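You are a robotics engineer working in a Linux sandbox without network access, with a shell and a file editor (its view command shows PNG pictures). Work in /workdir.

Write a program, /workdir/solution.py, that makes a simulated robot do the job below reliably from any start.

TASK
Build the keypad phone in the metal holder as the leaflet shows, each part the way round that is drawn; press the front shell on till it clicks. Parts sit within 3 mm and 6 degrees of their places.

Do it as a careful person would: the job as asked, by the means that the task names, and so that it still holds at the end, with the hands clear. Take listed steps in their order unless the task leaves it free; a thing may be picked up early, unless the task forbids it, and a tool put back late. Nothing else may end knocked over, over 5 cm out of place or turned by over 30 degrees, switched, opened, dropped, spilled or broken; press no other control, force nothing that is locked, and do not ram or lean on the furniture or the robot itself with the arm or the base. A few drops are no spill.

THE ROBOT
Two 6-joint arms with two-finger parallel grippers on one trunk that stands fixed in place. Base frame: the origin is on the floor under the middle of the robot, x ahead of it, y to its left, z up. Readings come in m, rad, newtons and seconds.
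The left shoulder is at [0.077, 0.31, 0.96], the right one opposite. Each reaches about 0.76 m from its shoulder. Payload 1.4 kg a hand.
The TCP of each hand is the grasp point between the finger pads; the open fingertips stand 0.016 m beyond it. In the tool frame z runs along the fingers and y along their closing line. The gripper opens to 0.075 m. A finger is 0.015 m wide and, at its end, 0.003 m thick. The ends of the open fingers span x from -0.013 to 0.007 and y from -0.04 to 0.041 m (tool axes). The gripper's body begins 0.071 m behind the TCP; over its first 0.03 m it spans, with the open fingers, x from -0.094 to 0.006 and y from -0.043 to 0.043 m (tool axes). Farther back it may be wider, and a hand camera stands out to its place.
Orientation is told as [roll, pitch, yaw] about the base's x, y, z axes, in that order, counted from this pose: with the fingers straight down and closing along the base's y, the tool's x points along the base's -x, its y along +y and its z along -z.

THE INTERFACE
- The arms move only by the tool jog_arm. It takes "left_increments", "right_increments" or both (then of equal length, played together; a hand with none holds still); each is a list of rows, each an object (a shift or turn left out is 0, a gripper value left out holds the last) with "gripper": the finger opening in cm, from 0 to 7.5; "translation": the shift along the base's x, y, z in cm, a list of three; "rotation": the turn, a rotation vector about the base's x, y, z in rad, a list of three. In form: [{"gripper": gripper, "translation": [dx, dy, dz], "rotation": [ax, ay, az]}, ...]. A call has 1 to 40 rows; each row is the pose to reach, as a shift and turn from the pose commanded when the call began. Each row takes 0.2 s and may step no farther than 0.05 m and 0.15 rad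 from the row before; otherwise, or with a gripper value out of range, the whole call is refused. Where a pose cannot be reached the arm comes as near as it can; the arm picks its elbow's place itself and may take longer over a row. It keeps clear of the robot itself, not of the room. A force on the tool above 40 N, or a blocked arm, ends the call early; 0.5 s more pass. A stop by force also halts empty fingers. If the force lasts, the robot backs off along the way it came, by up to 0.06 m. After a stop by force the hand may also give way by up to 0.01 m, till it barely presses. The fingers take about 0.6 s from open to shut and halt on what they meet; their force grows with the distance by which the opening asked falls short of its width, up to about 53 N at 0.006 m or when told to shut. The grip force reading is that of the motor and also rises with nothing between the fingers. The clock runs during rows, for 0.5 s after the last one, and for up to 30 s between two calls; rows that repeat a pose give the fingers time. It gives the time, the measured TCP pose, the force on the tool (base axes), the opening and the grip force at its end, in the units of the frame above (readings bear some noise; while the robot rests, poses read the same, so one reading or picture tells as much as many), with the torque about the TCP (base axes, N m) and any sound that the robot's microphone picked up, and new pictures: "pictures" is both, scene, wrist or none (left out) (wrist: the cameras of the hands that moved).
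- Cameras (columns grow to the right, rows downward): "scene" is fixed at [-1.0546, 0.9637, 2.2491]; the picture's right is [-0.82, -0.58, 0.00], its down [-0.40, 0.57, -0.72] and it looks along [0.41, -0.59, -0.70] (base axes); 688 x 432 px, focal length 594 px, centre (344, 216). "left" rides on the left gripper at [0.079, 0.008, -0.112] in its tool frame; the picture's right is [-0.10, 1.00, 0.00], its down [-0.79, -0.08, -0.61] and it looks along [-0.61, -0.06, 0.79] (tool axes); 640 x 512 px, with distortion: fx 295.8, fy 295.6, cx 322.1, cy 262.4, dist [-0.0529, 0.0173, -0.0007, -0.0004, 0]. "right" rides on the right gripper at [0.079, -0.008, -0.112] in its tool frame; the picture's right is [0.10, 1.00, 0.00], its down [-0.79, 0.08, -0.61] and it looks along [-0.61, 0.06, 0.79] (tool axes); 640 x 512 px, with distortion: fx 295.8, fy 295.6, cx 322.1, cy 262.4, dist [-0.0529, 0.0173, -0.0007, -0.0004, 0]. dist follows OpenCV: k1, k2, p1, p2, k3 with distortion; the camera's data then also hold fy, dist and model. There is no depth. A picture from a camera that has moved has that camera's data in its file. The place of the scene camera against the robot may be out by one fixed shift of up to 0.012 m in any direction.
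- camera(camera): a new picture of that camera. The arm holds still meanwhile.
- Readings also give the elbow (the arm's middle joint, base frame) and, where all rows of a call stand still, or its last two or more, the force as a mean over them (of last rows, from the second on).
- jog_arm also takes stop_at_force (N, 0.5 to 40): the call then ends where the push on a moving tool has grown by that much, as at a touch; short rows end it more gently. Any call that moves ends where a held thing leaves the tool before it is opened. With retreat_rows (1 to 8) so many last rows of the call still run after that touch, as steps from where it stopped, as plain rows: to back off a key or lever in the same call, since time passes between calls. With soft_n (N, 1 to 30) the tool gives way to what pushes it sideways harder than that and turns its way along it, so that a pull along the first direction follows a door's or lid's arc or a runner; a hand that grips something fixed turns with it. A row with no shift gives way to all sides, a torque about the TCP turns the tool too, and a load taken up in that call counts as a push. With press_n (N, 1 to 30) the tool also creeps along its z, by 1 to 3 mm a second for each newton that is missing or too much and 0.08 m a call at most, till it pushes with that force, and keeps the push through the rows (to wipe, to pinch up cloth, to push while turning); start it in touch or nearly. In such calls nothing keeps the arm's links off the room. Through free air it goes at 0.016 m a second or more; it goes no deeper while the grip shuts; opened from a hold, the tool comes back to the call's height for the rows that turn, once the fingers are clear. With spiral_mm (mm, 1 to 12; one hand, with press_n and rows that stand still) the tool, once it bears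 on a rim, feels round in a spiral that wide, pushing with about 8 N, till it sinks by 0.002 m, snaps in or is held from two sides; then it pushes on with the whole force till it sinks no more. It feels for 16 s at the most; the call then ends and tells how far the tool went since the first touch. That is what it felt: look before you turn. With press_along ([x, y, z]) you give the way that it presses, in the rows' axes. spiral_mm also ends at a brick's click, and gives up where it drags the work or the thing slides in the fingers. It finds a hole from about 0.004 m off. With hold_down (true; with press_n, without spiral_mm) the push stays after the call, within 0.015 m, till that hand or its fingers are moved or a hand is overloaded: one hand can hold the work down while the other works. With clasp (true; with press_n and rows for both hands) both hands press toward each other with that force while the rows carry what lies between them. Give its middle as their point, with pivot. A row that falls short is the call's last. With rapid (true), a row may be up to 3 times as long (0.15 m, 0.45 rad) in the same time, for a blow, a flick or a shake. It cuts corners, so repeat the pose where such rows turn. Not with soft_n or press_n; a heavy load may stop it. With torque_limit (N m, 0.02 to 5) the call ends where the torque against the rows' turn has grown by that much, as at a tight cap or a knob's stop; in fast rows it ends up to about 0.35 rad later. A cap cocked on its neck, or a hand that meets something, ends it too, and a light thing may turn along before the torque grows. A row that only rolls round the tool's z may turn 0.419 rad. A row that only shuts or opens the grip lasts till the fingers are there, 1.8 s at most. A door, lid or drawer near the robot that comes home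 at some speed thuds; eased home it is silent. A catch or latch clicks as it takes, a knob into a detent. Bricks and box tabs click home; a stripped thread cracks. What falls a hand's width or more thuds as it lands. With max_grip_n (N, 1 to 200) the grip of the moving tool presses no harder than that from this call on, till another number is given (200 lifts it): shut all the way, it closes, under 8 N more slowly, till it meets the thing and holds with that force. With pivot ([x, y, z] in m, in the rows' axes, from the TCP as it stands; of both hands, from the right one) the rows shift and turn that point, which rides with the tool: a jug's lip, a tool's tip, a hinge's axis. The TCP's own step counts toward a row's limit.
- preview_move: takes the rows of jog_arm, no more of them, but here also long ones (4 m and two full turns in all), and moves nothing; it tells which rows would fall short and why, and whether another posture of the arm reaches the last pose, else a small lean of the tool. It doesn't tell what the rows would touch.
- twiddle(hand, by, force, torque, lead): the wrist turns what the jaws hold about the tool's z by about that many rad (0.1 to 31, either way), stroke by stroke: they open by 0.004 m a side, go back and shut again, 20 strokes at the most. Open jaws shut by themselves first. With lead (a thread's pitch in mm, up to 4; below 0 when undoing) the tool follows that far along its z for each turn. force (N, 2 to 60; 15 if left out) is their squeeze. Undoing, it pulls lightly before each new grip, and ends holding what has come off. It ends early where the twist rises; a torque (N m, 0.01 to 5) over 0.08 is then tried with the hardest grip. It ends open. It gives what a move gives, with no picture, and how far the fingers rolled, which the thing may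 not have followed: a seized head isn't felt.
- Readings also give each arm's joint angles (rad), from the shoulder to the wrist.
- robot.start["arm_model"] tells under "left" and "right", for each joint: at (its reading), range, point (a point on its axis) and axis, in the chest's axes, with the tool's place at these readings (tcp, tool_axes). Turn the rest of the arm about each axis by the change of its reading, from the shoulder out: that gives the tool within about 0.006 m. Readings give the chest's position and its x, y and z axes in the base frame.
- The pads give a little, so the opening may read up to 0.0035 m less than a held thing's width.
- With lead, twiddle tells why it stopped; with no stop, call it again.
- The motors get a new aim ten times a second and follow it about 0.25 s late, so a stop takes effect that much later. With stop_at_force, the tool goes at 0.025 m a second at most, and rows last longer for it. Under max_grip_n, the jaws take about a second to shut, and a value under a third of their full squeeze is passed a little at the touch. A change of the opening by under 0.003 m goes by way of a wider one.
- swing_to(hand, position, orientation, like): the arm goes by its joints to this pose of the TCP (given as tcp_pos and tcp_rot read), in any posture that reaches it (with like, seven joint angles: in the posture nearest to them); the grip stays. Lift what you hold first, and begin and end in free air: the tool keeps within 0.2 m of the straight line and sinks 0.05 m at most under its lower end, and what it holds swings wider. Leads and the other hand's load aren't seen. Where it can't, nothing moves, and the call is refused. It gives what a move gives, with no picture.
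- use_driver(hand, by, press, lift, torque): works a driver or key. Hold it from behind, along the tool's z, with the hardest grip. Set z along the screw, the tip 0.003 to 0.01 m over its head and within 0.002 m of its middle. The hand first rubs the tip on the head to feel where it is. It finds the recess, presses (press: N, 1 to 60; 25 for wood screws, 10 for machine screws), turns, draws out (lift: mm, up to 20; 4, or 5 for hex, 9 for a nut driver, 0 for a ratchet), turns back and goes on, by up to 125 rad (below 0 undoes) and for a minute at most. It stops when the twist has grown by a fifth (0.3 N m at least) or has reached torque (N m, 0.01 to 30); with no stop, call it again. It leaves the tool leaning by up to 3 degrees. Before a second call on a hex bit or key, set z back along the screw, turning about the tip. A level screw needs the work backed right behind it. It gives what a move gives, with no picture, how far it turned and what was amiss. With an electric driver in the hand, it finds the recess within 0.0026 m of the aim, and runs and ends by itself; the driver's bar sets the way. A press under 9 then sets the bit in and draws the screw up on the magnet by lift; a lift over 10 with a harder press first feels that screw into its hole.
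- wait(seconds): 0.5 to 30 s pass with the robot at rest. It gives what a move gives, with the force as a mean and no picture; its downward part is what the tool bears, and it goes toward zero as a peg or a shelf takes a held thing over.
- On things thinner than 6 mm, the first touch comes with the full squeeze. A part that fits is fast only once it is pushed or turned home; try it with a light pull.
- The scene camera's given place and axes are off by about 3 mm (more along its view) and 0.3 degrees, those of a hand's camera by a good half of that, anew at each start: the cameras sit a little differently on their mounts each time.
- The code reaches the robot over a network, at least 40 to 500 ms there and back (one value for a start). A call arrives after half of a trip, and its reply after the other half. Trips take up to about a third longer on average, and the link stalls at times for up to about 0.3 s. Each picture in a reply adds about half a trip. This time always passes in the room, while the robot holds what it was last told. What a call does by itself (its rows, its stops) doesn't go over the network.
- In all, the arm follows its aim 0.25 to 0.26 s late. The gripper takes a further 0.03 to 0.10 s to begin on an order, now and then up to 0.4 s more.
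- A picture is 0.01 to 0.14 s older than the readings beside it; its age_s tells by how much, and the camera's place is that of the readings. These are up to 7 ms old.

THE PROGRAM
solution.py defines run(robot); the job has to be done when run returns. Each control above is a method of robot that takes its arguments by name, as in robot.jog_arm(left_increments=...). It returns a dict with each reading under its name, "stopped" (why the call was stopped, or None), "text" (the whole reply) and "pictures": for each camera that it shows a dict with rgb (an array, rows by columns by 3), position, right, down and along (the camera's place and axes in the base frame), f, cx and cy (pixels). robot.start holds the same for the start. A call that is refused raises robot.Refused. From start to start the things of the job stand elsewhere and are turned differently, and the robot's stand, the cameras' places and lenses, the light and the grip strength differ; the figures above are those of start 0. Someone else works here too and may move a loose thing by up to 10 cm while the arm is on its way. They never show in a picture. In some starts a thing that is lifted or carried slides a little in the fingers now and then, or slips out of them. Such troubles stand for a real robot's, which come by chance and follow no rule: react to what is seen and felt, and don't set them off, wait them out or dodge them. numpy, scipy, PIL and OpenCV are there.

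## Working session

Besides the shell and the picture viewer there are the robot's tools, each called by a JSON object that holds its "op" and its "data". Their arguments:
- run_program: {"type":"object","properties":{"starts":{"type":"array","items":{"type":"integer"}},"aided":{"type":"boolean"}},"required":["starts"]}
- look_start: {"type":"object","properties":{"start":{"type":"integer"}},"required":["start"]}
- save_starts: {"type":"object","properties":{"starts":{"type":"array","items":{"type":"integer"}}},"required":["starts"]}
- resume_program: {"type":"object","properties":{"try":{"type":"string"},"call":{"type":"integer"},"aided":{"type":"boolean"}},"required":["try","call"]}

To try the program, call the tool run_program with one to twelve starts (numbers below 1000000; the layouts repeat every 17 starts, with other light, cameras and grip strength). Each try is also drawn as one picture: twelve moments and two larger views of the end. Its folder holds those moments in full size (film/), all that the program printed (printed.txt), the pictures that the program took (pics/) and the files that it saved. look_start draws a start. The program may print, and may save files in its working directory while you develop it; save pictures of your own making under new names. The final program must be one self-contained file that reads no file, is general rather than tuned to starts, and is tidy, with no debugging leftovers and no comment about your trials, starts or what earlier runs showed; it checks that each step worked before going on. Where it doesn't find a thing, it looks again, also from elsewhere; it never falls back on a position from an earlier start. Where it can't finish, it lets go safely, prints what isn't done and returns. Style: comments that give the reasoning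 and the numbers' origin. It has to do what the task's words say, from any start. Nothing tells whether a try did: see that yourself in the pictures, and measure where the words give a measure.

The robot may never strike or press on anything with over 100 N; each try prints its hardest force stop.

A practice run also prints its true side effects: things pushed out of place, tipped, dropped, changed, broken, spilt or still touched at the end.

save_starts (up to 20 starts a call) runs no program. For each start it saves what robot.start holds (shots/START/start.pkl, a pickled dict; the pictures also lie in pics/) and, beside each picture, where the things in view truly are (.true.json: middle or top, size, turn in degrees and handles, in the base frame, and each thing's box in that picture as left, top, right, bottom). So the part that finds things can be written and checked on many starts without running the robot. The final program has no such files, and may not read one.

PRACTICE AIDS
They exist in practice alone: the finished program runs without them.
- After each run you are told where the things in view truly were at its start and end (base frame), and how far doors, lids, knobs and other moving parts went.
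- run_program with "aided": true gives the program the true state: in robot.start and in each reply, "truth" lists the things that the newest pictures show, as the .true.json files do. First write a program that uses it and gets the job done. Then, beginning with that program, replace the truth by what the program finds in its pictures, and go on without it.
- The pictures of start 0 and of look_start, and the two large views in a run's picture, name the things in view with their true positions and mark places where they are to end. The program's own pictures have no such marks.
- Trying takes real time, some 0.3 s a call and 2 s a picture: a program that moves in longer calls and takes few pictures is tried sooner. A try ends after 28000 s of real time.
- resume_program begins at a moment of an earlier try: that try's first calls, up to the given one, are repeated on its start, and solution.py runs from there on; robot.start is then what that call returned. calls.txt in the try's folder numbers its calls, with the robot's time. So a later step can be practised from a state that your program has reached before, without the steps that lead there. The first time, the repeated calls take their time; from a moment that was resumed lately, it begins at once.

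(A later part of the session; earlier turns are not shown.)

```bash
cd /workdir; cat src/d_arm.py
```

```text
# --------------------------------------------------------------------------
# One Kalman filter for all poses and for the arms' errors.
# --------------------------------------------------------------------------

class Estimate:
    """A pose or a list of numbers, and its slot in the filter."""

    def __init__(self, value, slot):
        self.value, self.slot = value, slot

    def nudge(self, change):
        self.value = self.value @ motion(change) if self.value.ndim == 2 else self.value + change


class Filter:
    def __init__(self):
        self.covariance = np.zeros((0, 0))
        self.estimates = []

    def add(self, value, covariance):
        size = len(self.covariance)
        estimate = Estimate(value, slice(size, size + len(covariance)))
        self.covariance = np.pad(self.covariance, (0, len(covariance)))
        self.loosen(estimate, covariance)
        self.estimates.append(estimate)
        return estimate

    def rows(self, estimate, block=np.eye(6)):
        rows = np.zeros((len(block), len(self.covariance)))
        rows[:, estimate.slot] = block
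        return rows

    def doubt(self, rows):
        return rows @ self.covariance @ rows.T

    def loosen(self, estimate, covariance):
        self.covariance[estimate.slot, estimate.slot] += covariance

    def recast(self, estimate, value, rows):
        """Gives the estimate a new value whose error follows from the old errors by rows."""
        estimate.value = value
        self.covariance[estimate.slot] = rows @ self.covariance
        self.covariance[:, estimate.slot] = self.covariance @ rows.T

    def reset(self, estimate, value, covariance):
        self.recast(estimate, value, 0 * self.rows(estimate))
        self.loosen(estimate, covariance)

    def update(self, predict, measured, weights, pull):
        """Takes in normal equations for a twist from a measured pose.

        predict() gives that pose as the estimates have it, and its rows.
        """
        total = np.zeros(len(self.covariance))
        for _ in range(3):
            pose, rows = predict()
            gain = self.covariance @ rows.T @ inv(np.eye(6) + weights @ self.doubt(rows))
            change = gain @ (pull + weights @ (twist(inv(pose) @ measured) + rows @ total)) - total
            total += change
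            for estimate in self.estimates:
                estimate.nudge(change[estimate.slot])
        self.covariance -= gain @ weights @ rows @ self.covariance
        self.covariance = (self.covariance + self.covariance.T) / 2


# --------------------------------------------------------------------------
# The arms.
# --------------------------------------------------------------------------

FINGERS_DOWN = np.diag([-1.0, 1.0, -1.0, 1.0])
TRANSIT = 812.0          # TCP height at which a held part clears all things by 15 mm
# Friction holds a joint until its command is this far off (rad, from moving each
# joint to and fro). It lands to some 0.6 mm only if it always comes from the same
# side, so every move ends with a glide down, in which each joint first backs off
# by twice its dead band and its backlash.
DEAD_BAND = np.array([0.0025, 0.009, 0.002, 0.005, 0.004, 0.0035])
BACK_OFF = np.array([0.014, 0.026, 0.010, 0.015, 0.014, 0.012])
GLIDE = 15.0             # as commanded; the dead bands take about half of it
EASING = (1, 0.72, 0.5, 0.32, 0.19, 0.1, 0.04, 0.01, 0)
# What the smooth error model leaves unexplained: a part that changes over some
# 60 mm of way, and the backlash, which is new after every move.
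WARP = spread(0.8, 0.8, 0.2, 0.2)
WOBBLE = spread(0.4, 0.35, 0.07, 0.07)


class Stopped(Failure):
    """The robot ended a move early."""


class Chain:
    """Kinematics from the robot's own arm model."""

    def __init__(self, start, side):
        model, moving = start['arm_model'][side], [0, 1, 3, 4, 5, 6]
        chest = np.array(start['chest position'])
        self.mirror = 1 if side == 'right' else -1
        self.at, self.limits, self.axes = (np.array(model[key])[moving] for key in ('at', 'range', 'axis'))
        self.axes /= norm(self.axes, axis=1, keepdims=True)
        self.points = 1000 * (np.array(model['point'])[moving] + chest)
        self.tool = flat(*1000 * (model['tcp'] + chest))
        self.tool[:3, :3] = Rotation.from_matrix(np.transpose(model['tool_axes'])).as_matrix()
        self.wrist = mapped(inv(self.tool), self.points[3])
        self.span = norm(np.diff(self.points[1:4], axis=0), axis=1).sum()

    def forward(self, joints):
        """The tool's pose, and its twist for a turn of each joint."""
        pose, points, axes = np.eye(4), [], []
        for point, axis, angle in zip(self.points, self.axes, joints - self.at):
            points.append(mapped(pose, point))
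            axes.append(pose[:3, :3] @ axis)
            turn = motion(np.r_[0, 0, 0, axis * angle])
            turn[:3, 3] = point - turn[:3, :3] @ point
            pose = pose @ turn
        pose = pose @ self.tool
        shifts = np.cross(axes, pose[:3, 3] - np.array(points))
        return pose, np.hstack([shifts @ pose[:3, :3], np.array(axes) @ pose[:3, :3]]).T

    def heading(self, pose):
        """Bearing of the arm, and the hand's yaw counted on from it without a jump."""
        outward = mapped(pose, self.wrist) - self.points[0]
        bearing = math.atan2(outward[1], outward[0])
        return bearing, bearing + math.remainder(math.atan2(-pose[0, 1], pose[1, 1]) - bearing, math.tau)

    def inverse(self, pose):
        """Joint angles for a pose with the fingers downward; None if it is out of reach."""
        bearing, yaw = self.heading(pose)
        if abs(yaw - bearing) > 2.3 or norm(mapped(pose, self.wrist) - self.points[1]) > self.span + 45:
            return None
        joints = np.array([self.mirror * bearing, 0.6, 1.4, 0.9, 1.57, self.mirror * (bearing - yaw)])
        for _ in range(16):
            reached, rates = self.forward(joints)
            error = twist(inv(reached) @ pose)
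            if np.abs(error).max() < 1e-4:
                return joints
            step = np.linalg.solve(rates.T @ rates + 1e-7 * np.eye(6), rates.T @ error)
            joints += step * min(1, 0.5 / np.abs(step).max())
            if joints[2] < 0.03:
                break
        return None

    def slack(self, joints):
        """How far the nearest joint is from its limit."""
        if joints is None:
            return -1.0
        return min((joints - self.limits[:, 0]).min(), (self.limits[:, 1] - joints).min())


class Arm:
    def __init__(self, robot, side, kalman):
        self.robot, self.side, self.kalman = robot, side, kalman
        self.chain = Chain(robot.start, side)
        self.reading = self.read(robot.start)
        self.opening = 1000 * robot.start[side + '_grip_width']
        self.command = self.reading
        self.sag = np.zeros(6)       # command less reading in the middle of the dead bands
        self.landings = 0
        self.reply = robot.start
        # The readings are off by joint offsets, by bending under the arm's weight
        # and by offsets of the shoulder and of the tool, which has most of the 2
        # to 6 degrees. The camera is off its told place by some 2 mm.
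        sigmas = [0.012] * 9 + [4] * 3 + [0.006] * 3 + [5] * 3 + [0.05] * 3
        self.errors = kalman.add(np.zeros(len(sigmas)), np.diag(sigmas) ** 2)
        self.warp, self.wobble = kalman.add(np.zeros(6), WARP), kalman.add(np.zeros(6), WOBBLE)
        data = robot.start['pictures'][side]
        camera = flat(*1000 * np.array(data['position']))
        camera[:3, :3] = Rotation.from_matrix(np.c_[data['right'], data['down'], data['along']]).as_matrix()
        self.mount = kalman.add(inv(self.reading) @ camera, spread(2, 2, 0.2, 0.2))
        self.effects = self.error_effects(self.reading)

    def read(self, reply):
        pose = flat(*1000 * np.array(reply[self.side + '_tcp_pos']))
        pose[:3, :3] = Rotation.from_euler('xyz', reply[self.side + '_tcp_rot']).as_matrix()
        return pose @ FINGERS_DOWN

    def joints(self, pose):
        joints = self.chain.inverse(pose)
        if joints is None:
            raise Failure(f'the {self.side} arm cannot reach')
        return joints

    def error_effects(self, pose):
        """Twist of the tool for each of the arm's errors."""
        rates = self.chain.forward(self.joints(pose))[1]
        levers = (pose[:3, :3] @ rates[:3, 1:4])[2] / 400     # weight's lever about the pitch joints
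        shoulder = adjoint(inv(pose) @ flat(*self.chain.points[0]))
        return np.hstack([rates, rates[:, 1:4] * levers, shoulder, np.eye(6)])

    def tool(self):
        """Where the tool truly is, and the filter's rows for that."""
        rows = self.kalman.rows
        pose = self.reading @ motion(self.effects @ self.errors.value + self.warp.value + self.wobble.value)
        return pose, rows(self.errors, self.effects) + rows(self.warp) + rows(self.wobble)

    def camera(self):
        pose, rows = self.tool()
        return pose @ self.mount.value, adjoint(inv(self.mount.value)) @ rows + self.kalman.rows(self.mount)

    def memory(self, pose):
        """The share of the warp that stays on the way to a reading."""
        way = twist(inv(self.reading) @ pose)
        return math.exp(-((norm(way[:3]) + 100 * norm(way[3:]) + 5) / 60) ** 2)

    def reading_for(self, goal):
        """What will be read when the tool truly is at the goal."""
        pose = goal @ inv(motion(self.effects @ self.errors.value))
        error = self.error_effects(pose) @ self.errors.value + self.memory(pose) * self.warp.value
        return goal @ inv(motion(error))

    def row(self, pose):
        return {'translation': ((pose - self.command)[:3, 3] / 10).tolist(),
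                'rotation': twist(pose @ inv(self.command))[3:].tolist()}

    def is_clear(self, goal):
        """Asks the robot whether the hand keeps clear of its body at and above a goal."""
        reading = self.reading_for(goal)
        path = self.line(self.command, raised(reading, 55), coarse=4)
        path.append(flat(-6, 0, -6) @ reading)       # commands lie that far from readings
        reply = self.robot.preview_move(**{self.side + '_increments': list(map(self.row, path))})
        return 'every row is in reach' in reply['text']

    def follow(self, path, opening=None, look=False, wobble=2.0, **options):
        """Sends a list of commanded poses, one a row. Wobble is a multiple of a landing's."""
        while path:
            # A call has 40 rows at most, and its rotation vectors must not flip at pi.
            rows = list(itertools.takewhile(lambda row: norm(row['rotation']) < 2.5, map(self.row, path[:40])))
            if opening is not None:
                rows = [dict(row, gripper=float(np.clip(opening / 10, 0, 7.5))) for row in rows]
            end, path = path[len(rows) - 1], path[len(rows):]
            if look and not path:
                options['pictures'] = 'wrist'
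            self.reply = self.robot.jog_arm(**{self.side + '_increments': rows}, **options)
            reading = self.read(self.reply)
            keep = self.memory(reading)
            self.kalman.recast(self.warp, keep * self.warp.value, keep * self.kalman.rows(self.warp))
            self.kalman.loosen(self.warp, (1 - keep ** 2) * WARP)
            if wobble:
                self.kalman.reset(self.wobble, np.zeros(6), wobble ** 2 * WOBBLE)
            self.reading, self.effects = reading, self.error_effects(reading)
            self.opening = 1000 * self.reply[self.side + '_grip_width']
            self.command = end
            if self.reply['stopped'] or 'out of reach' in self.reply['text']:
                self.command, self.landings = self.biased(reading, np.zeros(6)), 0
                raise Stopped(self.reply['stopped'] or f'the {self.side} arm fell short')

    def biased(self, reading, sides):
        """The command that leaves the arm at a reading, its joints coming from these sides."""
        return self.chain.forward(self.joints(reading) + self.sag + sides * DEAD_BAND)[0]

    def sinking(self, pose):
        """Joint turns for each mm straight down."""
        rates = self.chain.forward(self.joints(pose))[1]
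        return np.linalg.solve(rates, np.r_[-pose[2, :3], 0, 0, 0])

    def line(self, start, end, stride=26.0, coarse=1):
        """Rows from pose to pose that start and end softly and keep a held part level."""
        swing = self.chain.heading(end)[1] - self.chain.heading(start)[1]
        rest = twist(inv(start) @ flat(yaw=-swing) @ end)[3:]
        way = end[:3, 3] - start[:3, 3]
        # The fastest row is 1.5 times the mean, and must stay under 50 mm and 0.15 rad.
        count = math.ceil(max(norm(way) / stride, (abs(swing) + norm(rest)) / 0.09, 1) / coarse)
        path = []
        for k in np.arange(1, count + 1) / count:
            share = k * k * (3 - 2 * k)
            pose = flat(yaw=share * swing) @ start @ motion(np.r_[0, 0, 0, share * rest])
            pose[:3, 3] = start[:3, 3] + share * way
            path.append(pose)
        return path

    def rise(self, height):
        """Rows straight up. The first takes up the dead bands, or the tool would swerve."""
        sinking = self.sinking(self.reading)
        start = self.biased(self.reading, -np.sign(sinking) * (np.abs(sinking) > 1e-4))
        first = min(height, 12.0)
        path = [start] + self.line(start, raised(start, first), 4)
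        return path + (self.line(path[-1], raised(start, height)) if height > first else [])

    def go(self, goal, opening=None, look=True):
        """Brings the tool truly to the goal: by the transit height if it is far."""
        reading = self.reading_for(goal)
        sinking = self.sinking(reading)
        # The joints that going down does not move get fixed sides.
        sides = np.where(np.abs(sinking) > 1e-4, np.sign(sinking), [1, 1, 1, 1, -1, 1])
        joints = self.joints(reading) + self.sag + sides * DEAD_BAND
        aside = sides * np.maximum(0, BACK_OFF - GLIDE * np.abs(sinking))     # is made up early
        glide = [self.chain.forward(joints - share * GLIDE * sinking - share ** 2 * aside)[0] for share in EASING]
        way = reading - self.reading
        far = norm(way[:2, 3]) > 20 or norm(way[:3, :3]) > 0.35
        lift = TRANSIT - self.reading[2, 3] if far else min(way[2, 3] + GLIDE / 2, 25)
        path = self.rise(lift) if lift > 1 else [self.command]
        if far:
            path += self.line(path[-1], raised(glide[0], max(0, TRANSIT - GLIDE / 2 - reading[2, 3])))
        self.follow(path + self.line(path[-1], glide[0]) + glide, opening, look, wobble=1)
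        # How far the command was ahead tells the sag: a mean over the last few landings hereabouts.
        self.landings = min(3, 1 + self.landings * math.exp(-norm(way[:, 3]) / 40 - 3 * norm(way[:3, :3])))
        ahead = joints - self.joints(self.reading) - sides * DEAD_BAND
        sag = np.clip(ahead, -0.04, 0.04)
        self.sag += (sag - self.sag) / self.landings
        # More than that is no sag: the robot has shifted its command, as it does at a stop.
        self.command = self.chain.forward(joints - ahead + sag)[0]

    def sink(self, depth):
        """Goes on straight down after go(), with no joint turning back, and looks."""
        self.follow([raised(self.command, depth * (share - 1)) for share in EASING[1:]], look=True)

    def rub(self, shift):
        """Shifts the command while circling it, which frees a part that sticks on a chamfer."""
        self.follow([flat(*shift * min(1, k / 6)) @ flat(yaw=k) @ flat(2.5 * math.sin(math.pi * k / 16))
                     @ flat(yaw=-k) @ self.command for k in range(1, 17)], look=True)

    def grip(self, opening, **options):
        """Works the fingers. First any push is taken off, or their shaking lets the arm creep."""
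        rest = self.biased(self.reading, np.zeros(6))
        self.follow(self.line(self.command, rest, 3), wobble=0)
        self.follow([rest] * 2, opening, wobble=0, **options)
```

```bash
cd /workdir; cat src/e_world.py src/f_plan.py
```

```text
# --------------------------------------------------------------------------
# What is where.
# --------------------------------------------------------------------------

class Thing:
    def __init__(self, name, shape, height=STAND, lying=(6, 2)):
        self.name, self.shape = name, shape
        self.height = height         # where its underside is expected,
        self.lying = lying           # and how sure that and its levelness are (mm, degrees)
        self.estimate = None         # its pose in the room, or in the hand that holds it
        self.known = False
        self.hand = None
        self.fit = None              # the fit that confirmed it in the last picture


class World:
    def __init__(self, robot, things):
        self.kalman = Filter()
        self.arms = [Arm(robot, side, self.kalman) for side in ('left', 'right')]
        self.things = things
        for thing in things:
            thing.estimate = self.kalman.add(np.eye(4), np.eye(6))
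        self.arm = self.picture = None       # the newest picture, and whose it is

    def locate(self, thing):
        pose, rows = thing.estimate.value, self.kalman.rows(thing.estimate)
        if thing.hand is None:
            return pose, rows
        tool, tool_rows = thing.hand.tool()
        return tool @ pose, rows + adjoint(inv(pose)) @ tool_rows

    def pose(self, thing):
        return self.locate(thing)[0]

    def relative(self, base, thing):
        """A thing's pose and rows in the axes of a (pose, rows) pair."""
        pose, rows = self.locate(thing)
        pose = inv(base[0]) @ pose
        return pose, rows - adjoint(inv(pose)) @ base[1]

    def hand_over(self, thing, hand):
        """From now on the thing moves with this hand; with None, it stays where it is."""
        self.kalman.recast(thing.estimate, *(self.relative(hand.tool(), thing) if hand else self.locate(thing)))
        thing.hand = hand

    def turn(self, thing, yaw):
        """Counts a thing's axes as turned, where it looks the same so."""
        self.kalman.recast(thing.estimate, thing.estimate.value @ flat(yaw=yaw),
                           adjoint(flat(yaw=-yaw)) @ self.kalman.rows(thing.estimate))

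    def centre(self, part, grip):
        """Closing fingers push a part into their middle and turn it flat against them."""
        into_part = adjoint(inv(part.estimate.value))
        self.kalman.loosen(part.estimate, into_part @ np.diag([0.5, 3, 0.4, 0.05, 0.015, 0.1]) ** 2 @ into_part.T)
        squeeze = into_part @ np.diag([50, 0.15, 50, 0.015, 1, 0.008]) ** 2 @ into_part.T
        self.kalman.update(lambda: (part.estimate.value, self.kalman.rows(part.estimate)),
                           inv(grip), inv(squeeze), np.zeros(6))

    def neighbours(self, pose, distance, but):
        return [thing for thing in self.things if thing.known and thing is not but and
                norm((self.pose(thing) - pose)[:2, 3]) < distance + norm(thing.shape.size[:2]) / 2]

    def visibility(self, thing, pose):
        """A function that tells which of the thing's edge points the newest picture shows."""
        camera, shape = self.arm.camera()[0], thing.shape
        screens = [(gripper_solids(self.arm.opening), self.arm.mount.value, 1.5)]
        for other in self.neighbours(camera @ pose, norm(shape.size[:2]) / 2 + 50, thing):
            screens.append((other.shape.solids, inv(self.pose(other)) @ camera, 0.4))

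        def visible(pose):
            points = mapped(pose, shape.points)
            shown = shape.facing(inv(pose)[:3, 3]) & self.picture.covers(points)
            points *= 1 - 2 / norm(points, axis=1, keepdims=True)    # clear of what it lies on
            for solids, frame, margin in screens:
                shown[shown] = ~hidden(solids, frame[:3, 3], mapped(frame, points[shown]), margin)
            return np.flatnonzero(shown)
        return visible

    def fit_floor(self, shape, pose):
        """The errors of a fit that no number of edge points averages away."""
        distance, size = norm(pose[:3, 3]), norm(shape.size[:2])
        blur = 0.25 * distance / self.picture.focal[0]
        ray = pose[:3, 3] @ pose[:3, :3] / distance
        floor = np.diag([blur] * 3 + [2.5 * blur / size] * 3) ** 2
        floor[:3, :3] += np.outer(ray, ray) * (1.5 * blur * distance / size) ** 2
        return floor

    def take_in(self, fit, shape, predict):
        soften = inv(np.eye(6) + fit.weights @ self.fit_floor(shape, fit.pose))
        self.kalman.update(predict, fit.pose, soften @ fit.weights, soften @ fit.pull)

    def fit_known(self, thing, leeway=0):
        """A known thing's fit where it is expected, or None."""
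        expected, rows = self.relative(self.arm.camera(), thing)
        if norm(expected[:3, 3]) > 330 + thing.shape.size[1]:
            return None
        doubt = self.kalman.doubt(rows) + self.fit_floor(thing.shape, expected) + leeway
        fit = self.picture.fit(thing.shape, expected, doubt, self.visibility(thing, expected),
                               lenient=thing.hand is not None)
        if not fit or len(fit.found) < 10 or fit.share < 0.58 or fit.cost > 25:
            return None
        # Sought more than some 9 mm around, a few edges may fit anything.
        return fit if np.trace(doubt[:2, :2]) < 2 * 3 ** 2 or self.plausible(thing, fit) else None

    def track(self, thing, leeway=0):
        """Confirms a known thing; with leeway (a covariance), also if it has moved that much."""
        fit = self.fit_known(thing, leeway)
        if fit:
            self.kalman.loosen(thing.estimate, leeway)
            self.take_in(fit, thing.shape, lambda: self.relative(self.arm.camera(), thing))
            thing.fit = fit
        return fit is not None

    def look(self, arm):
        """Takes in the picture that came with the arm's last move."""
        self.arm, self.picture = arm, Picture(arm.reply['pictures'][arm.side])
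        merits = {}
        for thing in self.things:
            thing.fit = None
            if thing.known and thing.hand in (None, arm):
                fit = self.fit_known(thing)
                merits[thing] = fit.merit if fit else -math.inf
        # The clearest fit goes first: it pins the camera down for the others.
        for thing in sorted(merits, key=merits.get, reverse=True):
            self.track(thing)

    def calibrate(self):
        """The open fingers in the picture tell how the camera sits on the hand."""
        mount, shape = self.arm.mount, fingers_shape(self.arm.opening)

        def predict():
            return inv(mount.value), -adjoint(mount.value) @ self.kalman.rows(mount)
        expected, rows = predict()
        doubt = self.kalman.doubt(rows) + self.fit_floor(shape, expected)
        fit = self.picture.fit(shape, expected, doubt, lambda pose: np.arange(len(shape.points)))
        if fit and fit.share > 0.7:
            self.take_in(fit, shape, predict)
            return True
        return False

    def plausible(self, thing, fit):
        """Whether a fit is good enough to take for the thing, found anew."""
        shape = thing.shape
        enough = min(90, 0.55 * shape.facing(inv(fit.pose)[:3, 3]).sum())
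        if (fit.share < 0.68 or min(fit.shares.values()) < 0.4 or len(fit.shares) < len(shape.groups)
                or len(fit.shown) < enough or fit.cost > 20):
            return False
        if thing.name == 'keypad':       # the mended phone has the same keys in a green shell
            around = np.array([(x, y, 4) for x in (-22.5, 22.5) for y in range(-20, 21, 5)])
            colours = sample(self.picture.log, self.picture.project(mapped(fit.pose, around)))
            return np.median(colours @ CUES['green']) < 0.2
        return True

    def seek(self, thing, within=lambda pose: True):
        """Searches the whole of the newest picture for a thing."""
        camera, camera_rows = self.arm.camera()
        shape, picture = thing.shape, self.picture
        blocked = np.zeros(picture.rgb.shape[:2], np.float32)
        for side in (-1, 1):
            finger = np.r_[FINGER_POINTS, [(x, y, -60) for x in (9, -60) for y in (0, 26)]]
            finger = (finger + [0, self.arm.opening / 2, 0]) * [1, side, 1]
            pixels = picture.project(mapped(inv(self.arm.mount.value), finger))
            cv2.fillConvexPoly(blocked, cv2.convexHull(pixels.astype(np.int32)), 1)
        blocked = cv2.dilate(blocked, np.ones((7, 7)))
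        prior = spread(15, *thing.lying, 15)
        best = None
        for pose in filter(within, picture.proposals(shape, camera, thing.height, blocked)):
            fits = []
            # An outline looks the same either way round, so both ways compete.
            for yaw in (0, math.pi) if shape.turns == 1 else (0,):
                expected = inv(camera) @ pose @ flat(yaw=yaw)
                unsure = self.kalman.doubt(adjoint(inv(expected)) @ camera_rows)
                # The proposal is where the picture shows the thing, whatever its distance.
                ray = expected[:3, 3] @ expected[:3, :3] / norm(expected[:3, 3])
                scope = spread(0.4 + norm(shape.size) / 80, 0.1, thing.lying[1] / 2, 3)
                scope[:3, :3] += np.outer(ray, ray) * (thing.lying[0] ** 2 + unsure[2, 2]) / 2
                scope[3:5, 3:5] += unsure[3:5, 3:5]
                fits.append(picture.fit(shape, expected, prior + unsure,
                                        self.visibility(thing, expected), scope))
            fit = max(filter(None, fits), key=lambda fit: fit.merit, default=None)
            if fit and self.plausible(thing, fit) and (best is None or fit.merit > best.merit):
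                best = fit
            if best and best.share > 0.85 and len(best.found) > 90:
                break
        if best is None:
            return False
        found = camera @ best.pose
        # The dots and keys of other parts can pass for a small part, but never well.
        if best.share < 0.85 and norm(shape.size) < 30 and any(
                (np.abs((inv(self.pose(other)) @ found)[:2, 3]) < other.shape.size[:2] / 2 + 3).all()
                for other in self.things if other.known and other.shape.size[0] < 80):
            return False
        self.kalman.reset(thing.estimate, flat(*found[:2, 3], thing.height, yaw_of(found)), prior)
        thing.known, thing.hand, thing.fit = True, None, best
        self.take_in(best, shape, lambda: self.relative(self.arm.camera(), thing))
        return True




# --------------------------------------------------------------------------
# Choosing how to move a part.
# --------------------------------------------------------------------------

LEANS = np.arange(0, 41, 5) * DEGREE     # beyond 40 degrees the camera comes too low
PAD = np.array([(x, 0, FINGERTIP[2] - back) for back in np.arange(0, 12, 0.5)
                for x in np.arange(7, -6 - 0.7 * back, -0.5)])
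GAPS = (1.6, 2.5, 4.5)                   # the gripper takes no step under 3 mm
BENCH = np.array([[0, 0, 1, -TABLE]])


def hand_pose(x, y, z, yaw=0.0, lean=0.0):
    """Fingers down, and leaning so that they point away from the camera's side."""
    return flat(x, y, z, yaw) @ motion([0, 0, 0, 0, -lean, 0]) @ FINGERS_DOWN


class Grip:
    """A way to hold a part: where the tool is in the part's axes."""

    def __init__(self, quarter, lean, width, top, tip, along):
        self.width, self.lean, self.tip = width, lean, tip
        self.family = quarter, along
        pose = hand_pose(0, 0, 0, 0, lean)
        pose = raised(pose, tip - mapped(pose, FINGERTIP)[2])
        pad = mapped(pose, PAD)
        # The stretch of the pads that touches the part lies around the point along it.
        self.pose = flat(yaw=quarter * math.pi / 2) @ flat(along - pad[pad[:, 2] < top, 0].mean()) @ pose
        self.cost = 0.0


class Part(Thing):
    def __init__(self, name, shape, parent, seat, entry, holds, **lying):
        super().__init__(name, shape, **lying)
        self.parent, self.seat = parent, flat(*seat)
        self.entry = entry           # how high over its seat it must be to pass the guides
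        self.home = None             # (mat, pose on it) where it is laid out
        self.rests = []              # (thing, pose on it) where it can wait for a new grip
        self.installed = False
        self.grips = []
        # A hold is the fingertips' height over the underside, then for holds off
        # the middle: how far off, and the width and height of what is gripped.
        for rank, (tip, *other) in enumerate(holds):
            for quarter, lean in itertools.product(range(4), LEANS):
                along, width, top = other or (0, shape.size[1 - quarter % 2], shape.size[2])
                # Under 10 mm the first touch comes with the full squeeze, and the fingers hide the part.
                if 10 < width < 60 and (quarter % 2 or not other):
                    self.grips.append(Grip(quarter, lean, width, top, tip, along))
                    self.grips[-1].cost = rank + 0.3 * abs(lean / DEGREE - 10) / 5


class Move:
    """Taking a part with a grip to a pose on another thing."""

    def __init__(self, arm, grip, gaps, base, place, seating, cost):
        self.arm, self.grip = arm, grip
        self.gaps = gaps             # between fingers and part, before taking it and after leaving it
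        self.base, self.place, self.seating, self.cost = base, place, seating, cost


class Planner:
    def __init__(self, world, is_clear):
        self.world, self.is_clear = world, is_clear

    def room(self, part, pose, grip, gap, solids):
        """How far the fingers, opened by the gap, stay from everything beside them."""
        points = np.concatenate([(FINGER_POINTS + [0, grip.width / 2 + out, 0]) * [1, side, 1]
                                 for side in (-1, 1) for out in (0, gap)])
        points = mapped(pose @ grip.pose, points)
        room = 9.0
        for solid in solids:
            distances = points @ solid[:, :3].T + solid[:, 3]
            # Heights are known better, and a soft arm may brush a top: 0.3 mm do there.
            distances[:, solid[:, 2] > 0.9] *= 5
            room = min(room, distances.max(1).min())
        return room

    def options(self, part, pose):
        """The cost and the fingers' gap for each arm and grip that can hold the part at a pose."""
        solids = [BENCH]
        for thing in self.world.neighbours(pose, 110, part):
            solids += [solid @ inv(self.world.pose(thing)) for solid in thing.shape.solids]
        options = {}
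        for grip in part.grips:
            slacks = {}
            for arm in self.world.arms:
                joints = arm.chain.inverse(raised(pose @ grip.pose, 25))
                if arm.chain.slack(joints) > 0.09 and joints[2] > 0.4:
                    # Near a joint's end, or with a straight elbow, the arm is hard to steer.
                    slacks[arm] = 0.1 / arm.chain.slack(joints) + 4 * max(0, 0.9 - joints[2])
            if slacks:
                room, gap = max((min(self.room(part, pose, grip, gap, solids), gap + 1), gap) for gap in GAPS)
                if room > 0.7:
                    options.update({(arm, grip): (cost + 3 * max(0, 2.2 - room) + 0.3 * (max(GAPS) - gap), gap)
                                    for arm, cost in slacks.items()})
        return options

    def moves(self, part, start, taking, base, place, seating):
        """All moves from a pose with these options to a place, the best first."""
        end = self.world.pose(base) @ place
        leaving = self.options(part, end)
        turn = abs(yaw_of(inv(start) @ end))
        return sorted((Move(*key, (taking[key][1], leaving[key][1]), base, place, seating,
                            key[1].cost + taking[key][0] + leaving[key][0] + 0.3 * turn)
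                       for key in taking if key in leaving), key=lambda move: move.cost)

    def plan(self, part, start):
        """The next move: into the seat if one grip does it, or else onto a rest; or None."""
        answers = {}

        def is_clear(arm, grip, pose):
            known = answers.setdefault((arm, grip.family, pose.tobytes()), {})
            if grip.lean not in known:
                # More lean only brings the hand nearer to the trunk.
                known[grip.lean] = (all(clear for lean, clear in known.items() if lean < grip.lean)
                                    and self.is_clear(arm, pose @ grip.pose))
            return known[grip.lean]

        def first_clear(moves, start):
            for move in moves:
                ends = (start, self.world.pose(move.base) @ move.place)
                if all(is_clear(move.arm, move.grip, end) for end in ends):
                    return move
            return None

        def seating(start):
            taking = self.options(part, start)
            seats = [part.seat @ flat(yaw=math.tau * k / part.shape.turns) for k in range(part.shape.turns)]
            moves = [move for seat in seats for move in self.moves(part, start, taking, part.parent, seat, True)]
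            return sorted(moves, key=lambda move: move.cost), taking

        moves, taking = seating(start)
        best = first_clear(moves, start)
        limit = best.cost if best else math.inf
        for base, place in part.rests if limit > 6 else ():
            if base.known:
                rest = self.world.pose(base) @ place
                first, second = self.moves(part, start, taking, base, place, False), seating(rest)[0]
                if first and second and first[0].cost + second[0].cost + 4 < limit:
                    first, second = first_clear(first, start), first_clear(second, rest)
                    if first and second and first.cost + second.cost + 4 < limit:
                        best, limit = first, first.cost + second.cost + 4
        return best
```

```bash
cd /workdir; cat src/g_job.py
```

```text
# --------------------------------------------------------------------------
# The job.
# --------------------------------------------------------------------------

GRIP_FORCE = 15          # N; the parts weigh a few grams
MOVED = spread(4, 1.5, 3, 7)             # how far a thing that was nudged is sought around its place
PUSH = 4.0               # commanded beyond the seat; the arm gives about 1 mm for each newton
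SLID = np.diag([2.5, 0.3, 2.5, 0.03, 0.12, 0.03]) ** 2   # how a part can slide between the pads (tool axes)


class Setback(Failure):
    """A step went wrong in a way that another try can mend."""


def lay_out():
    """The holder, the mats, and the parts in the leaflet's order."""
    fixed = (0.1, 0.05)
    holder = Thing('holder', holder_shape(), PLATE, fixed)
    rear = Part('rear shell', rear_shape(), holder, (0, 0, 0), 4,
                [(0.9,), (1.6,), (6, 53, 50, 12), (6, -53, 50, 12)], lying=(6, 10))
    board = Part('main board', board_shape(), rear, (0, 0, 8.7), 3.5, [(-3,), (0.3,)])
    battery = Part('battery', battery_shape(), rear, (0, -24.05, 1.2), 3, [(2.9,), (3.6,)])
    torch = Part('torch', torch_shape(), rear, (0, 48.15, 1.2), 3, [(2.9,), (3.6,)])
    speaker = Part('loudspeaker', speaker_shape(), rear, (0, 14.1, 1.2), 3, [(2.9,), (3.6,)])
    motor = Part('motor', motor_shape(), rear, (9.5, 32.1, 1.2), 3, [(2.9,), (3.6,)])
    lens = Part('rear camera', lens_shape(), rear, (-9.5, 32.1, 1.2), 3, [(2.9,), (3.6,)])
    earpiece = Part('earpiece', earpiece_shape(), board, (0, 49.5, 1.25), 2, [(1.9,), (0.8,)])
    display = Part('display', display_shape(), board, (0, 20.3, 1.25), 2, [(0.8,), (1.9,)])
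    keypad = Part('keypad', keypad_shape(), board, (0, -29, 1.25), 2, [(0.8,), (1.9,)])
    front = Part('front shell', front_shape(), rear, (0, 0, 4), 9, [(6,), (8.6,)], height=MAT + 2, lying=(5, 4))
    mats = []
    for name, length, homes in (
            ('left mat', 270, {rear: (50, -65), battery: (-45, -90), speaker: (-45, -10), lens: (-45, 45),
                               motor: (-45, 100), torch: (40, 60)}),
            ('right mat', 290, {board: (-50, -80), display: (45, -100), earpiece: (45, -25), keypad: (45, 55),
                                front: (-50, 75)})):
        stands = [(*home, *(0.7 * part.shape.size[[1, 0] if part in (speaker, torch) else [0, 1]]))
                  for part, home in homes.items() if part is not front]
        mats.append(Thing(name, mat_shape(length, stands), TABLE, fixed))
        for part, home in homes.items():
            part.home = mats[-1], flat(*home, STAND - TABLE)
    crosswise = [flat(yaw=side * angle * DEGREE) for side in (-1, 1) for angle in (90, 78, 102, 66, 114)]
    rear.rests = [(holder, turn) for turn in crosswise]
    for part, stand in ((battery, battery), (display, display), (front, board), (board, board), (keypad, keypad)):
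        part.rests = [(stand.home[0], stand.home[1] @ turn) for turn in crosswise]
    return holder, mats, [rear, battery, torch, speaker, motor, lens, board, earpiece, display, keypad, front]


class Job:
    def __init__(self, robot):
        self.robot = robot
        self.holder, self.mats, self.parts = lay_out()
        # Large things are sought first: they explain edges that small ones might be taken for.
        by_size = sorted(self.parts, key=lambda part: -norm(part.shape.size))
        self.world = World(robot, [self.holder] + by_size[:3] + self.mats + by_size[3:])
        self.planner = Planner(self.world, self.is_clear)
        self.busy = list(self.world.arms)        # the arms that are not parked
        self.taken_at = None                     # where the tool took the part that it holds

    def park(self, arm):
        arm.go(hand_pose(280, -430 * arm.chain.mirror, 920), look=False)
        self.busy.remove(arm)

    def make_way(self, arm):
        for other in [other for other in self.busy if other is not arm]:
            self.park(other)

    def is_clear(self, arm, goal):
        self.make_way(arm)
        return arm.is_clear(goal)

    def go(self, arm, goal, opening=None):
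        """Moves one arm, with the other out of its way, and looks."""
        self.make_way(arm)
        self.busy = [arm]
        arm.go(goal, opening)
        self.look(arm)
        self.note('go', twist(inv(arm.tool()[0]) @ goal)[:3] @ goal[:3, :3].T * -1)  #D

    def note(self, *words):  #D
        np.set_printoptions(precision=2, suppress=True, linewidth=200)  #D
        print(f'[{self.robot.n} {self.world.arm.reply["time"]:.0f}s {self.world.arm.side[0]}]', *words, '|', ' '.join(f'{t.name[:6]}:{t.fit.share:.2f}/{t.fit.cost:.0f}' for t in self.world.things if t.fit))  #D
#D
    def look(self, arm):
        self.world.look(arm)
        if arm.opening > 8 and not any(part.hand is arm for part in self.parts):
            self.world.calibrate()

    # ---- finding ----

    def view(self, point, distance, arm=None):
        """Looks at a point along the fingers, from a distance; False if no arm gets there."""
        arms = [arm] if arm else sorted(self.world.arms, key=lambda arm: norm(point[:2] - arm.chain.points[0, :2]))
        for arm, lean in itertools.product(arms, LEANS):
            outward = point[:2] - arm.chain.points[0, :2]
            goal = hand_pose(*point, 0.6 * math.atan2(outward[1], outward[0]), lean) @ flat(z=-distance)
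            joints = arm.chain.inverse(goal)
            if arm.chain.slack(joints) > 0.1 and joints[2] > 0.6 and self.is_clear(arm, goal):
                self.go(arm, goal, 75)
                return True
        return False

    def is_free(self, thing, pose):
        """Whether a thing that is sought can lie at a pose."""
        if thing in self.mats:
            return self.holder.known and (pose[1, 3] > self.world.pose(self.holder)[1, 3]) == (thing is self.mats[0])
        return not any(norm((self.world.pose(other) - pose)[:2, 3]) < 5 for other in self.parts
                       if other.known and other.fit and norm(other.shape.size) < 30)

    def notice(self):
        """Seeks all that is still unknown in the newest picture."""
        for thing in self.world.things:
            if not thing.known and self.world.seek(thing, functools.partial(self.is_free, thing)):
                self.note('found', thing.name, self.world.pose(thing)[:3, 3], round(yaw_of(self.world.pose(thing)) / DEGREE, 1), round(tilt_of(self.world.pose(thing)) / DEGREE, 1), thing.fit.shares)  #D
                if thing in self.mats and self.world.pose(thing)[0, 1] < 0:
                    self.world.turn(thing, math.pi)

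    def find(self, thing, around):
        """Looks over the bench, outward from a point, from high up and then from nearer."""
        grid = [np.array([x, y, STAND]) for x in (270, 380, 490, 590) for y in range(-280, 321, 150)]
        grid.sort(key=lambda point: norm(point - around))
        views = [(around, 130), (around, 65)] + [(point, 130) for point in grid[:4]]
        views += [(point, 65) for point in grid[:6]] + [(point, 110) for point in grid[4:]]
        for point, distance in views:
            if not thing.known and self.view(point, distance):
                self.notice()
        if not thing.known:
            raise Failure(f'the {thing.name} is nowhere to be seen')

    def survey(self):
        """Each arm learns its errors at the holder, then looks over its mat."""
        self.find(self.holder, np.array([430, 30, STAND]))
        for arm in sorted(self.world.arms, key=lambda arm: arm not in self.busy):
            for ahead, aside in ((0, 0), (-70, 140), (50, 140)):
                if self.view(self.world.pose(self.holder)[:3, 3] + [ahead, -aside * arm.chain.mirror, 0], 130, arm):
                    self.notice()

    # ---- moving a part ----

    def lying(self, part):
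        """A loose part's pose. A tilt within the fit's errors is taken for none."""
        pose = self.world.pose(part)
        return levelled(pose) if tilt_of(pose) < 3 * DEGREE else pose

    def confirm(self, part):
        """Makes sure that the newest picture shows a loose part where it is thought to be."""
        if not part.fit and not self.world.track(part, MOVED):
            part.known = False
            self.notice()
            raise Setback(f'the {part.name} is not where it was')

    def confirm_held(self, part):
        """Makes sure that the part is in the hand, and measures it anew if it has slid."""
        if part.hand.opening < 0.5 * min(part.shape.size[:2]):
            raise Setback(f'the {part.name} has slipped out')
        if not part.fit or part.fit.cost > 14:
            into_part = adjoint(inv(part.estimate.value))
            if not self.world.track(part, into_part @ SLID @ into_part.T):
                raise Setback(f'the {part.name} is not to be seen in the fingers')
            self.note('slid', twist(inv(self.grip.pose) @ inv(part.estimate.value)))  #D

    def pick(self, part, move):
        arm, grip, world = move.arm, move.grip, self.world
        self.grip = grip  #D
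        opening = min(75, grip.width + 2 * move.gaps[0])
        planned = self.lying(part)
        self.go(arm, raised(planned @ grip.pose, 50), max(opening, 40))
        self.confirm(part)
        if np.abs(mapped(planned, part.shape.corners) - mapped(self.lying(part), part.shape.corners)).max() > 8:
            raise Setback(f'the {part.name} has moved')

        def approach(height):
            """Gives how far the fingertips end from the grip: along the pads, across them, and up."""
            self.go(arm, raised(self.lying(part) @ grip.pose, height), opening)
            self.confirm(part)
            goal = self.lying(part) @ grip.pose
            miss = mapped(arm.tool()[0], FINGERTIP) - mapped(goal, FINGERTIP)
            return np.abs(miss @ flat(yaw=yaw_of(goal))[:3, :3])

        hover = part.shape.size[2] - grip.tip + 3 + 60 * tilt_of(self.lying(part))
        approach(hover + 6)
        for _ in range(4):
            miss = approach(hover)
            self.note('hover', miss)  #D
            if miss[0] < 2.5 and miss[1] < 0.5 * move.gaps[0]:
                break
        for attempt in range(7):
            miss = approach(0)
            self.note('down', miss)  #D
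            if (miss < np.array([1.3, 1.0, 0.5]) * (1 + 0.15 * attempt)).all():
                break
        else:
            raise Setback(f'the fingers do not get down around the {part.name}')
        arm.grip(0, max_grip_n=GRIP_FORCE)
        world.hand_over(part, arm)
        self.taken_at = arm.tool()[0]
        self.note('shut', round(arm.opening, 2), grip.width, arm.reply[arm.side + '_finger_force'])  #D
        if not grip.width - 4.5 < arm.opening < grip.width + 2.5:
            self.release(part, 4)
            raise Setback(f'the fingers did not close on the {part.name}')
        world.centre(part, grip.pose)
        before = part.estimate.value  #D
        arm.follow(arm.rise(22), look=True)
        self.look(arm)
        self.confirm_held(part)
        self.note('lifted', round(arm.opening, 2), twist(inv(grip.pose) @ inv(part.estimate.value)), twist(inv(before) @ part.estimate.value))  #D

    def offsets(self, part, move):
        """Where the corners of the part's underside are, from their places."""
        corners = part.shape.corners
        return mapped(inv(self.world.pose(move.base) @ move.place) @ self.world.pose(part), corners) - corners

    def put(self, part, move):
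        arm, world = move.arm, self.world

        def miss():
            """How far the worst corner is aside, and how high the part is."""
            self.confirm_held(part)
            offsets = self.offsets(part, move)
            return norm(offsets[:, :2], axis=1).max(), offsets[:, 2].mean()

        def approach(height):
            self.go(arm, raised(world.pose(move.base) @ move.place @ inv(part.estimate.value), height))
            return miss()

        def is_down(limit):
            world.kalman.loosen(move.base.estimate, spread(0.08, 0.01, 0.01, 0.05))     # it has play too
            self.look(arm)
            aside, height = miss()
            self.note('sunk', self.offsets(part, move).mean(0), np.array(miss()), arm.reply[arm.side + '_ft_force'])  #D
            return height < limit and aside < (1.0 if move.seating else 3)

        hover = (part.entry if move.seating else 0) + 1.5
        approach(hover + 16)
        approach(hover + 4)
        for attempt in range(12):
            aside, height = approach(hover)
            self.note('hover', self.offsets(part, move).mean(0), np.array(miss()), np.sqrt(np.diag(world.kalman.doubt(world.relative(world.locate(move.base), part)[1]))[:3]))  #D
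            if aside > (0.6 + 0.06 * attempt if move.seating else 2):
                continue
            arm.sink(height + (PUSH if move.seating else 1.5))
            if is_down(1.0):
                break
            offset = world.pose(move.base)[:3, :3] @ move.place[:3, :3] @ self.offsets(part, move).mean(0)
            if norm(offset[:2]) < 1.8:
                arm.rub(-np.r_[offset[:2], 2])
                # Below the chamfer, what holds it up is the fingertips: it will drop the rest.
                if is_down(max(1.0, part.entry - 1.3)):
                    break
        else:
            raise Setback(f'the {part.name} does not go into its place')
        self.release(part, move.gaps[1])

    def release(self, part, gap):
        """Opens the fingers by a gap and draws them straight up."""
        arm = part.hand
        self.world.hand_over(part, None)
        arm.grip(arm.opening + 0.5 + 2 * gap)        # the pads had given by 0.5 mm
        self.world.kalman.loosen(part.estimate, spread(0.5, 0.6, 2, 1.5))
        arm.follow(arm.rise(25), look=True)
        self.look(arm)

    def check_seat(self, part, move):
        """Looks at a part that was put in from a second side: one view cannot tell high from near."""
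        world = self.world
        self.view(world.pose(part)[:3, 3], 45, move.arm)
        self.confirm(part)
        offsets = self.offsets(part, move)
        self.note('SEAT', part.name, offsets.mean(0), norm(offsets[:, :2], axis=1).max().round(2), offsets[:, 2])  #D
        if norm(offsets[:, :2], axis=1).max() > 1.6 or offsets[:, 2].max() > 1.8:
            raise Setback(f'the {part.name} is not down in its seat')
        # From here on it is a landmark for its base, within the pocket's play.
        size = norm(part.shape.size[:2])
        world.kalman.loosen(part.estimate, spread(0.1, 0.2, 20 / size, 10 / size))
        world.kalman.update(lambda: world.relative(world.locate(move.base), part), move.place,
                            inv(spread(0.3, 0.2, 15 / size, 40 / size)), np.zeros(6))
        part.installed = True

    def recover(self, part):
        """After a setback: what is still held goes back where it was taken, and the hand goes up."""
        arm = part.hand or self.world.arm
        if part.hand and arm.opening > 0.5 * min(part.shape.size[:2]):
            for height in (15, 5, 1):
                self.go(arm, raised(self.taken_at, height))
        if part.hand:
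            self.release(part, 2.5)
        else:
            arm.follow(arm.rise(25), look=True)
            self.look(arm)

    def install(self, part):
        for _ in range(10):
            try:
                mat, home = part.home
                self.find(part, self.world.pose(part)[:3, 3] if part.estimate.value[2, 3] else
                          (self.world.pose(mat) @ home)[:3, 3])
                if part.name == 'motor' and mat.known:       # it is round, but laid out square to its mat
                    self.world.turn(part, yaw_of(inv(self.world.pose(part)) @ self.world.pose(mat)))
                move = self.planner.plan(part, self.lying(part))
                if move is None:
                    part.known = False
                    raise Setback(f'no grip on the {part.name} takes it to its seat')
                self.note('PLAN', part.name, move.arm.side, 'lean', round(move.grip.lean / DEGREE), 'tip', move.grip.tip, 'width', move.grip.width, 'gaps', move.gaps, 'to', move.base.name, round(yaw_of(move.place) / DEGREE), 'yaw', round(move.arm.chain.heading(self.lying(part) @ move.grip.pose)[1] / DEGREE), 'cost', round(move.cost, 1))  #D
                move.grip.cost += 0.7        # should this fail, other grips get their turn
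                self.pick(part, move)
                self.put(part, move)
                if move.seating:
                    return self.check_seat(part, move)
            except (Setback, Stopped) as setback:
                print(f'Trying again: {setback}.')
                self.setbacks = getattr(self, 'setbacks', 0) + 1  #D
                if self.setbacks > LIMIT: raise Failure('too many setbacks')  #D
                self.recover(part)
        raise Failure(f'the {part.name} could not be fitted')


def run(robot):
    job = Job(robot)
    job = restore(job)  #D
    if not job.holder.known:  #D
        job.survey()  #D
    for part in job.parts:
        if part.installed: continue  #D
        checkpoint(job, part.name)  #D
        job.install(part)
    checkpoint(job, 'press')  #D
    for arm in list(job.busy):
        job.park(arm)
```

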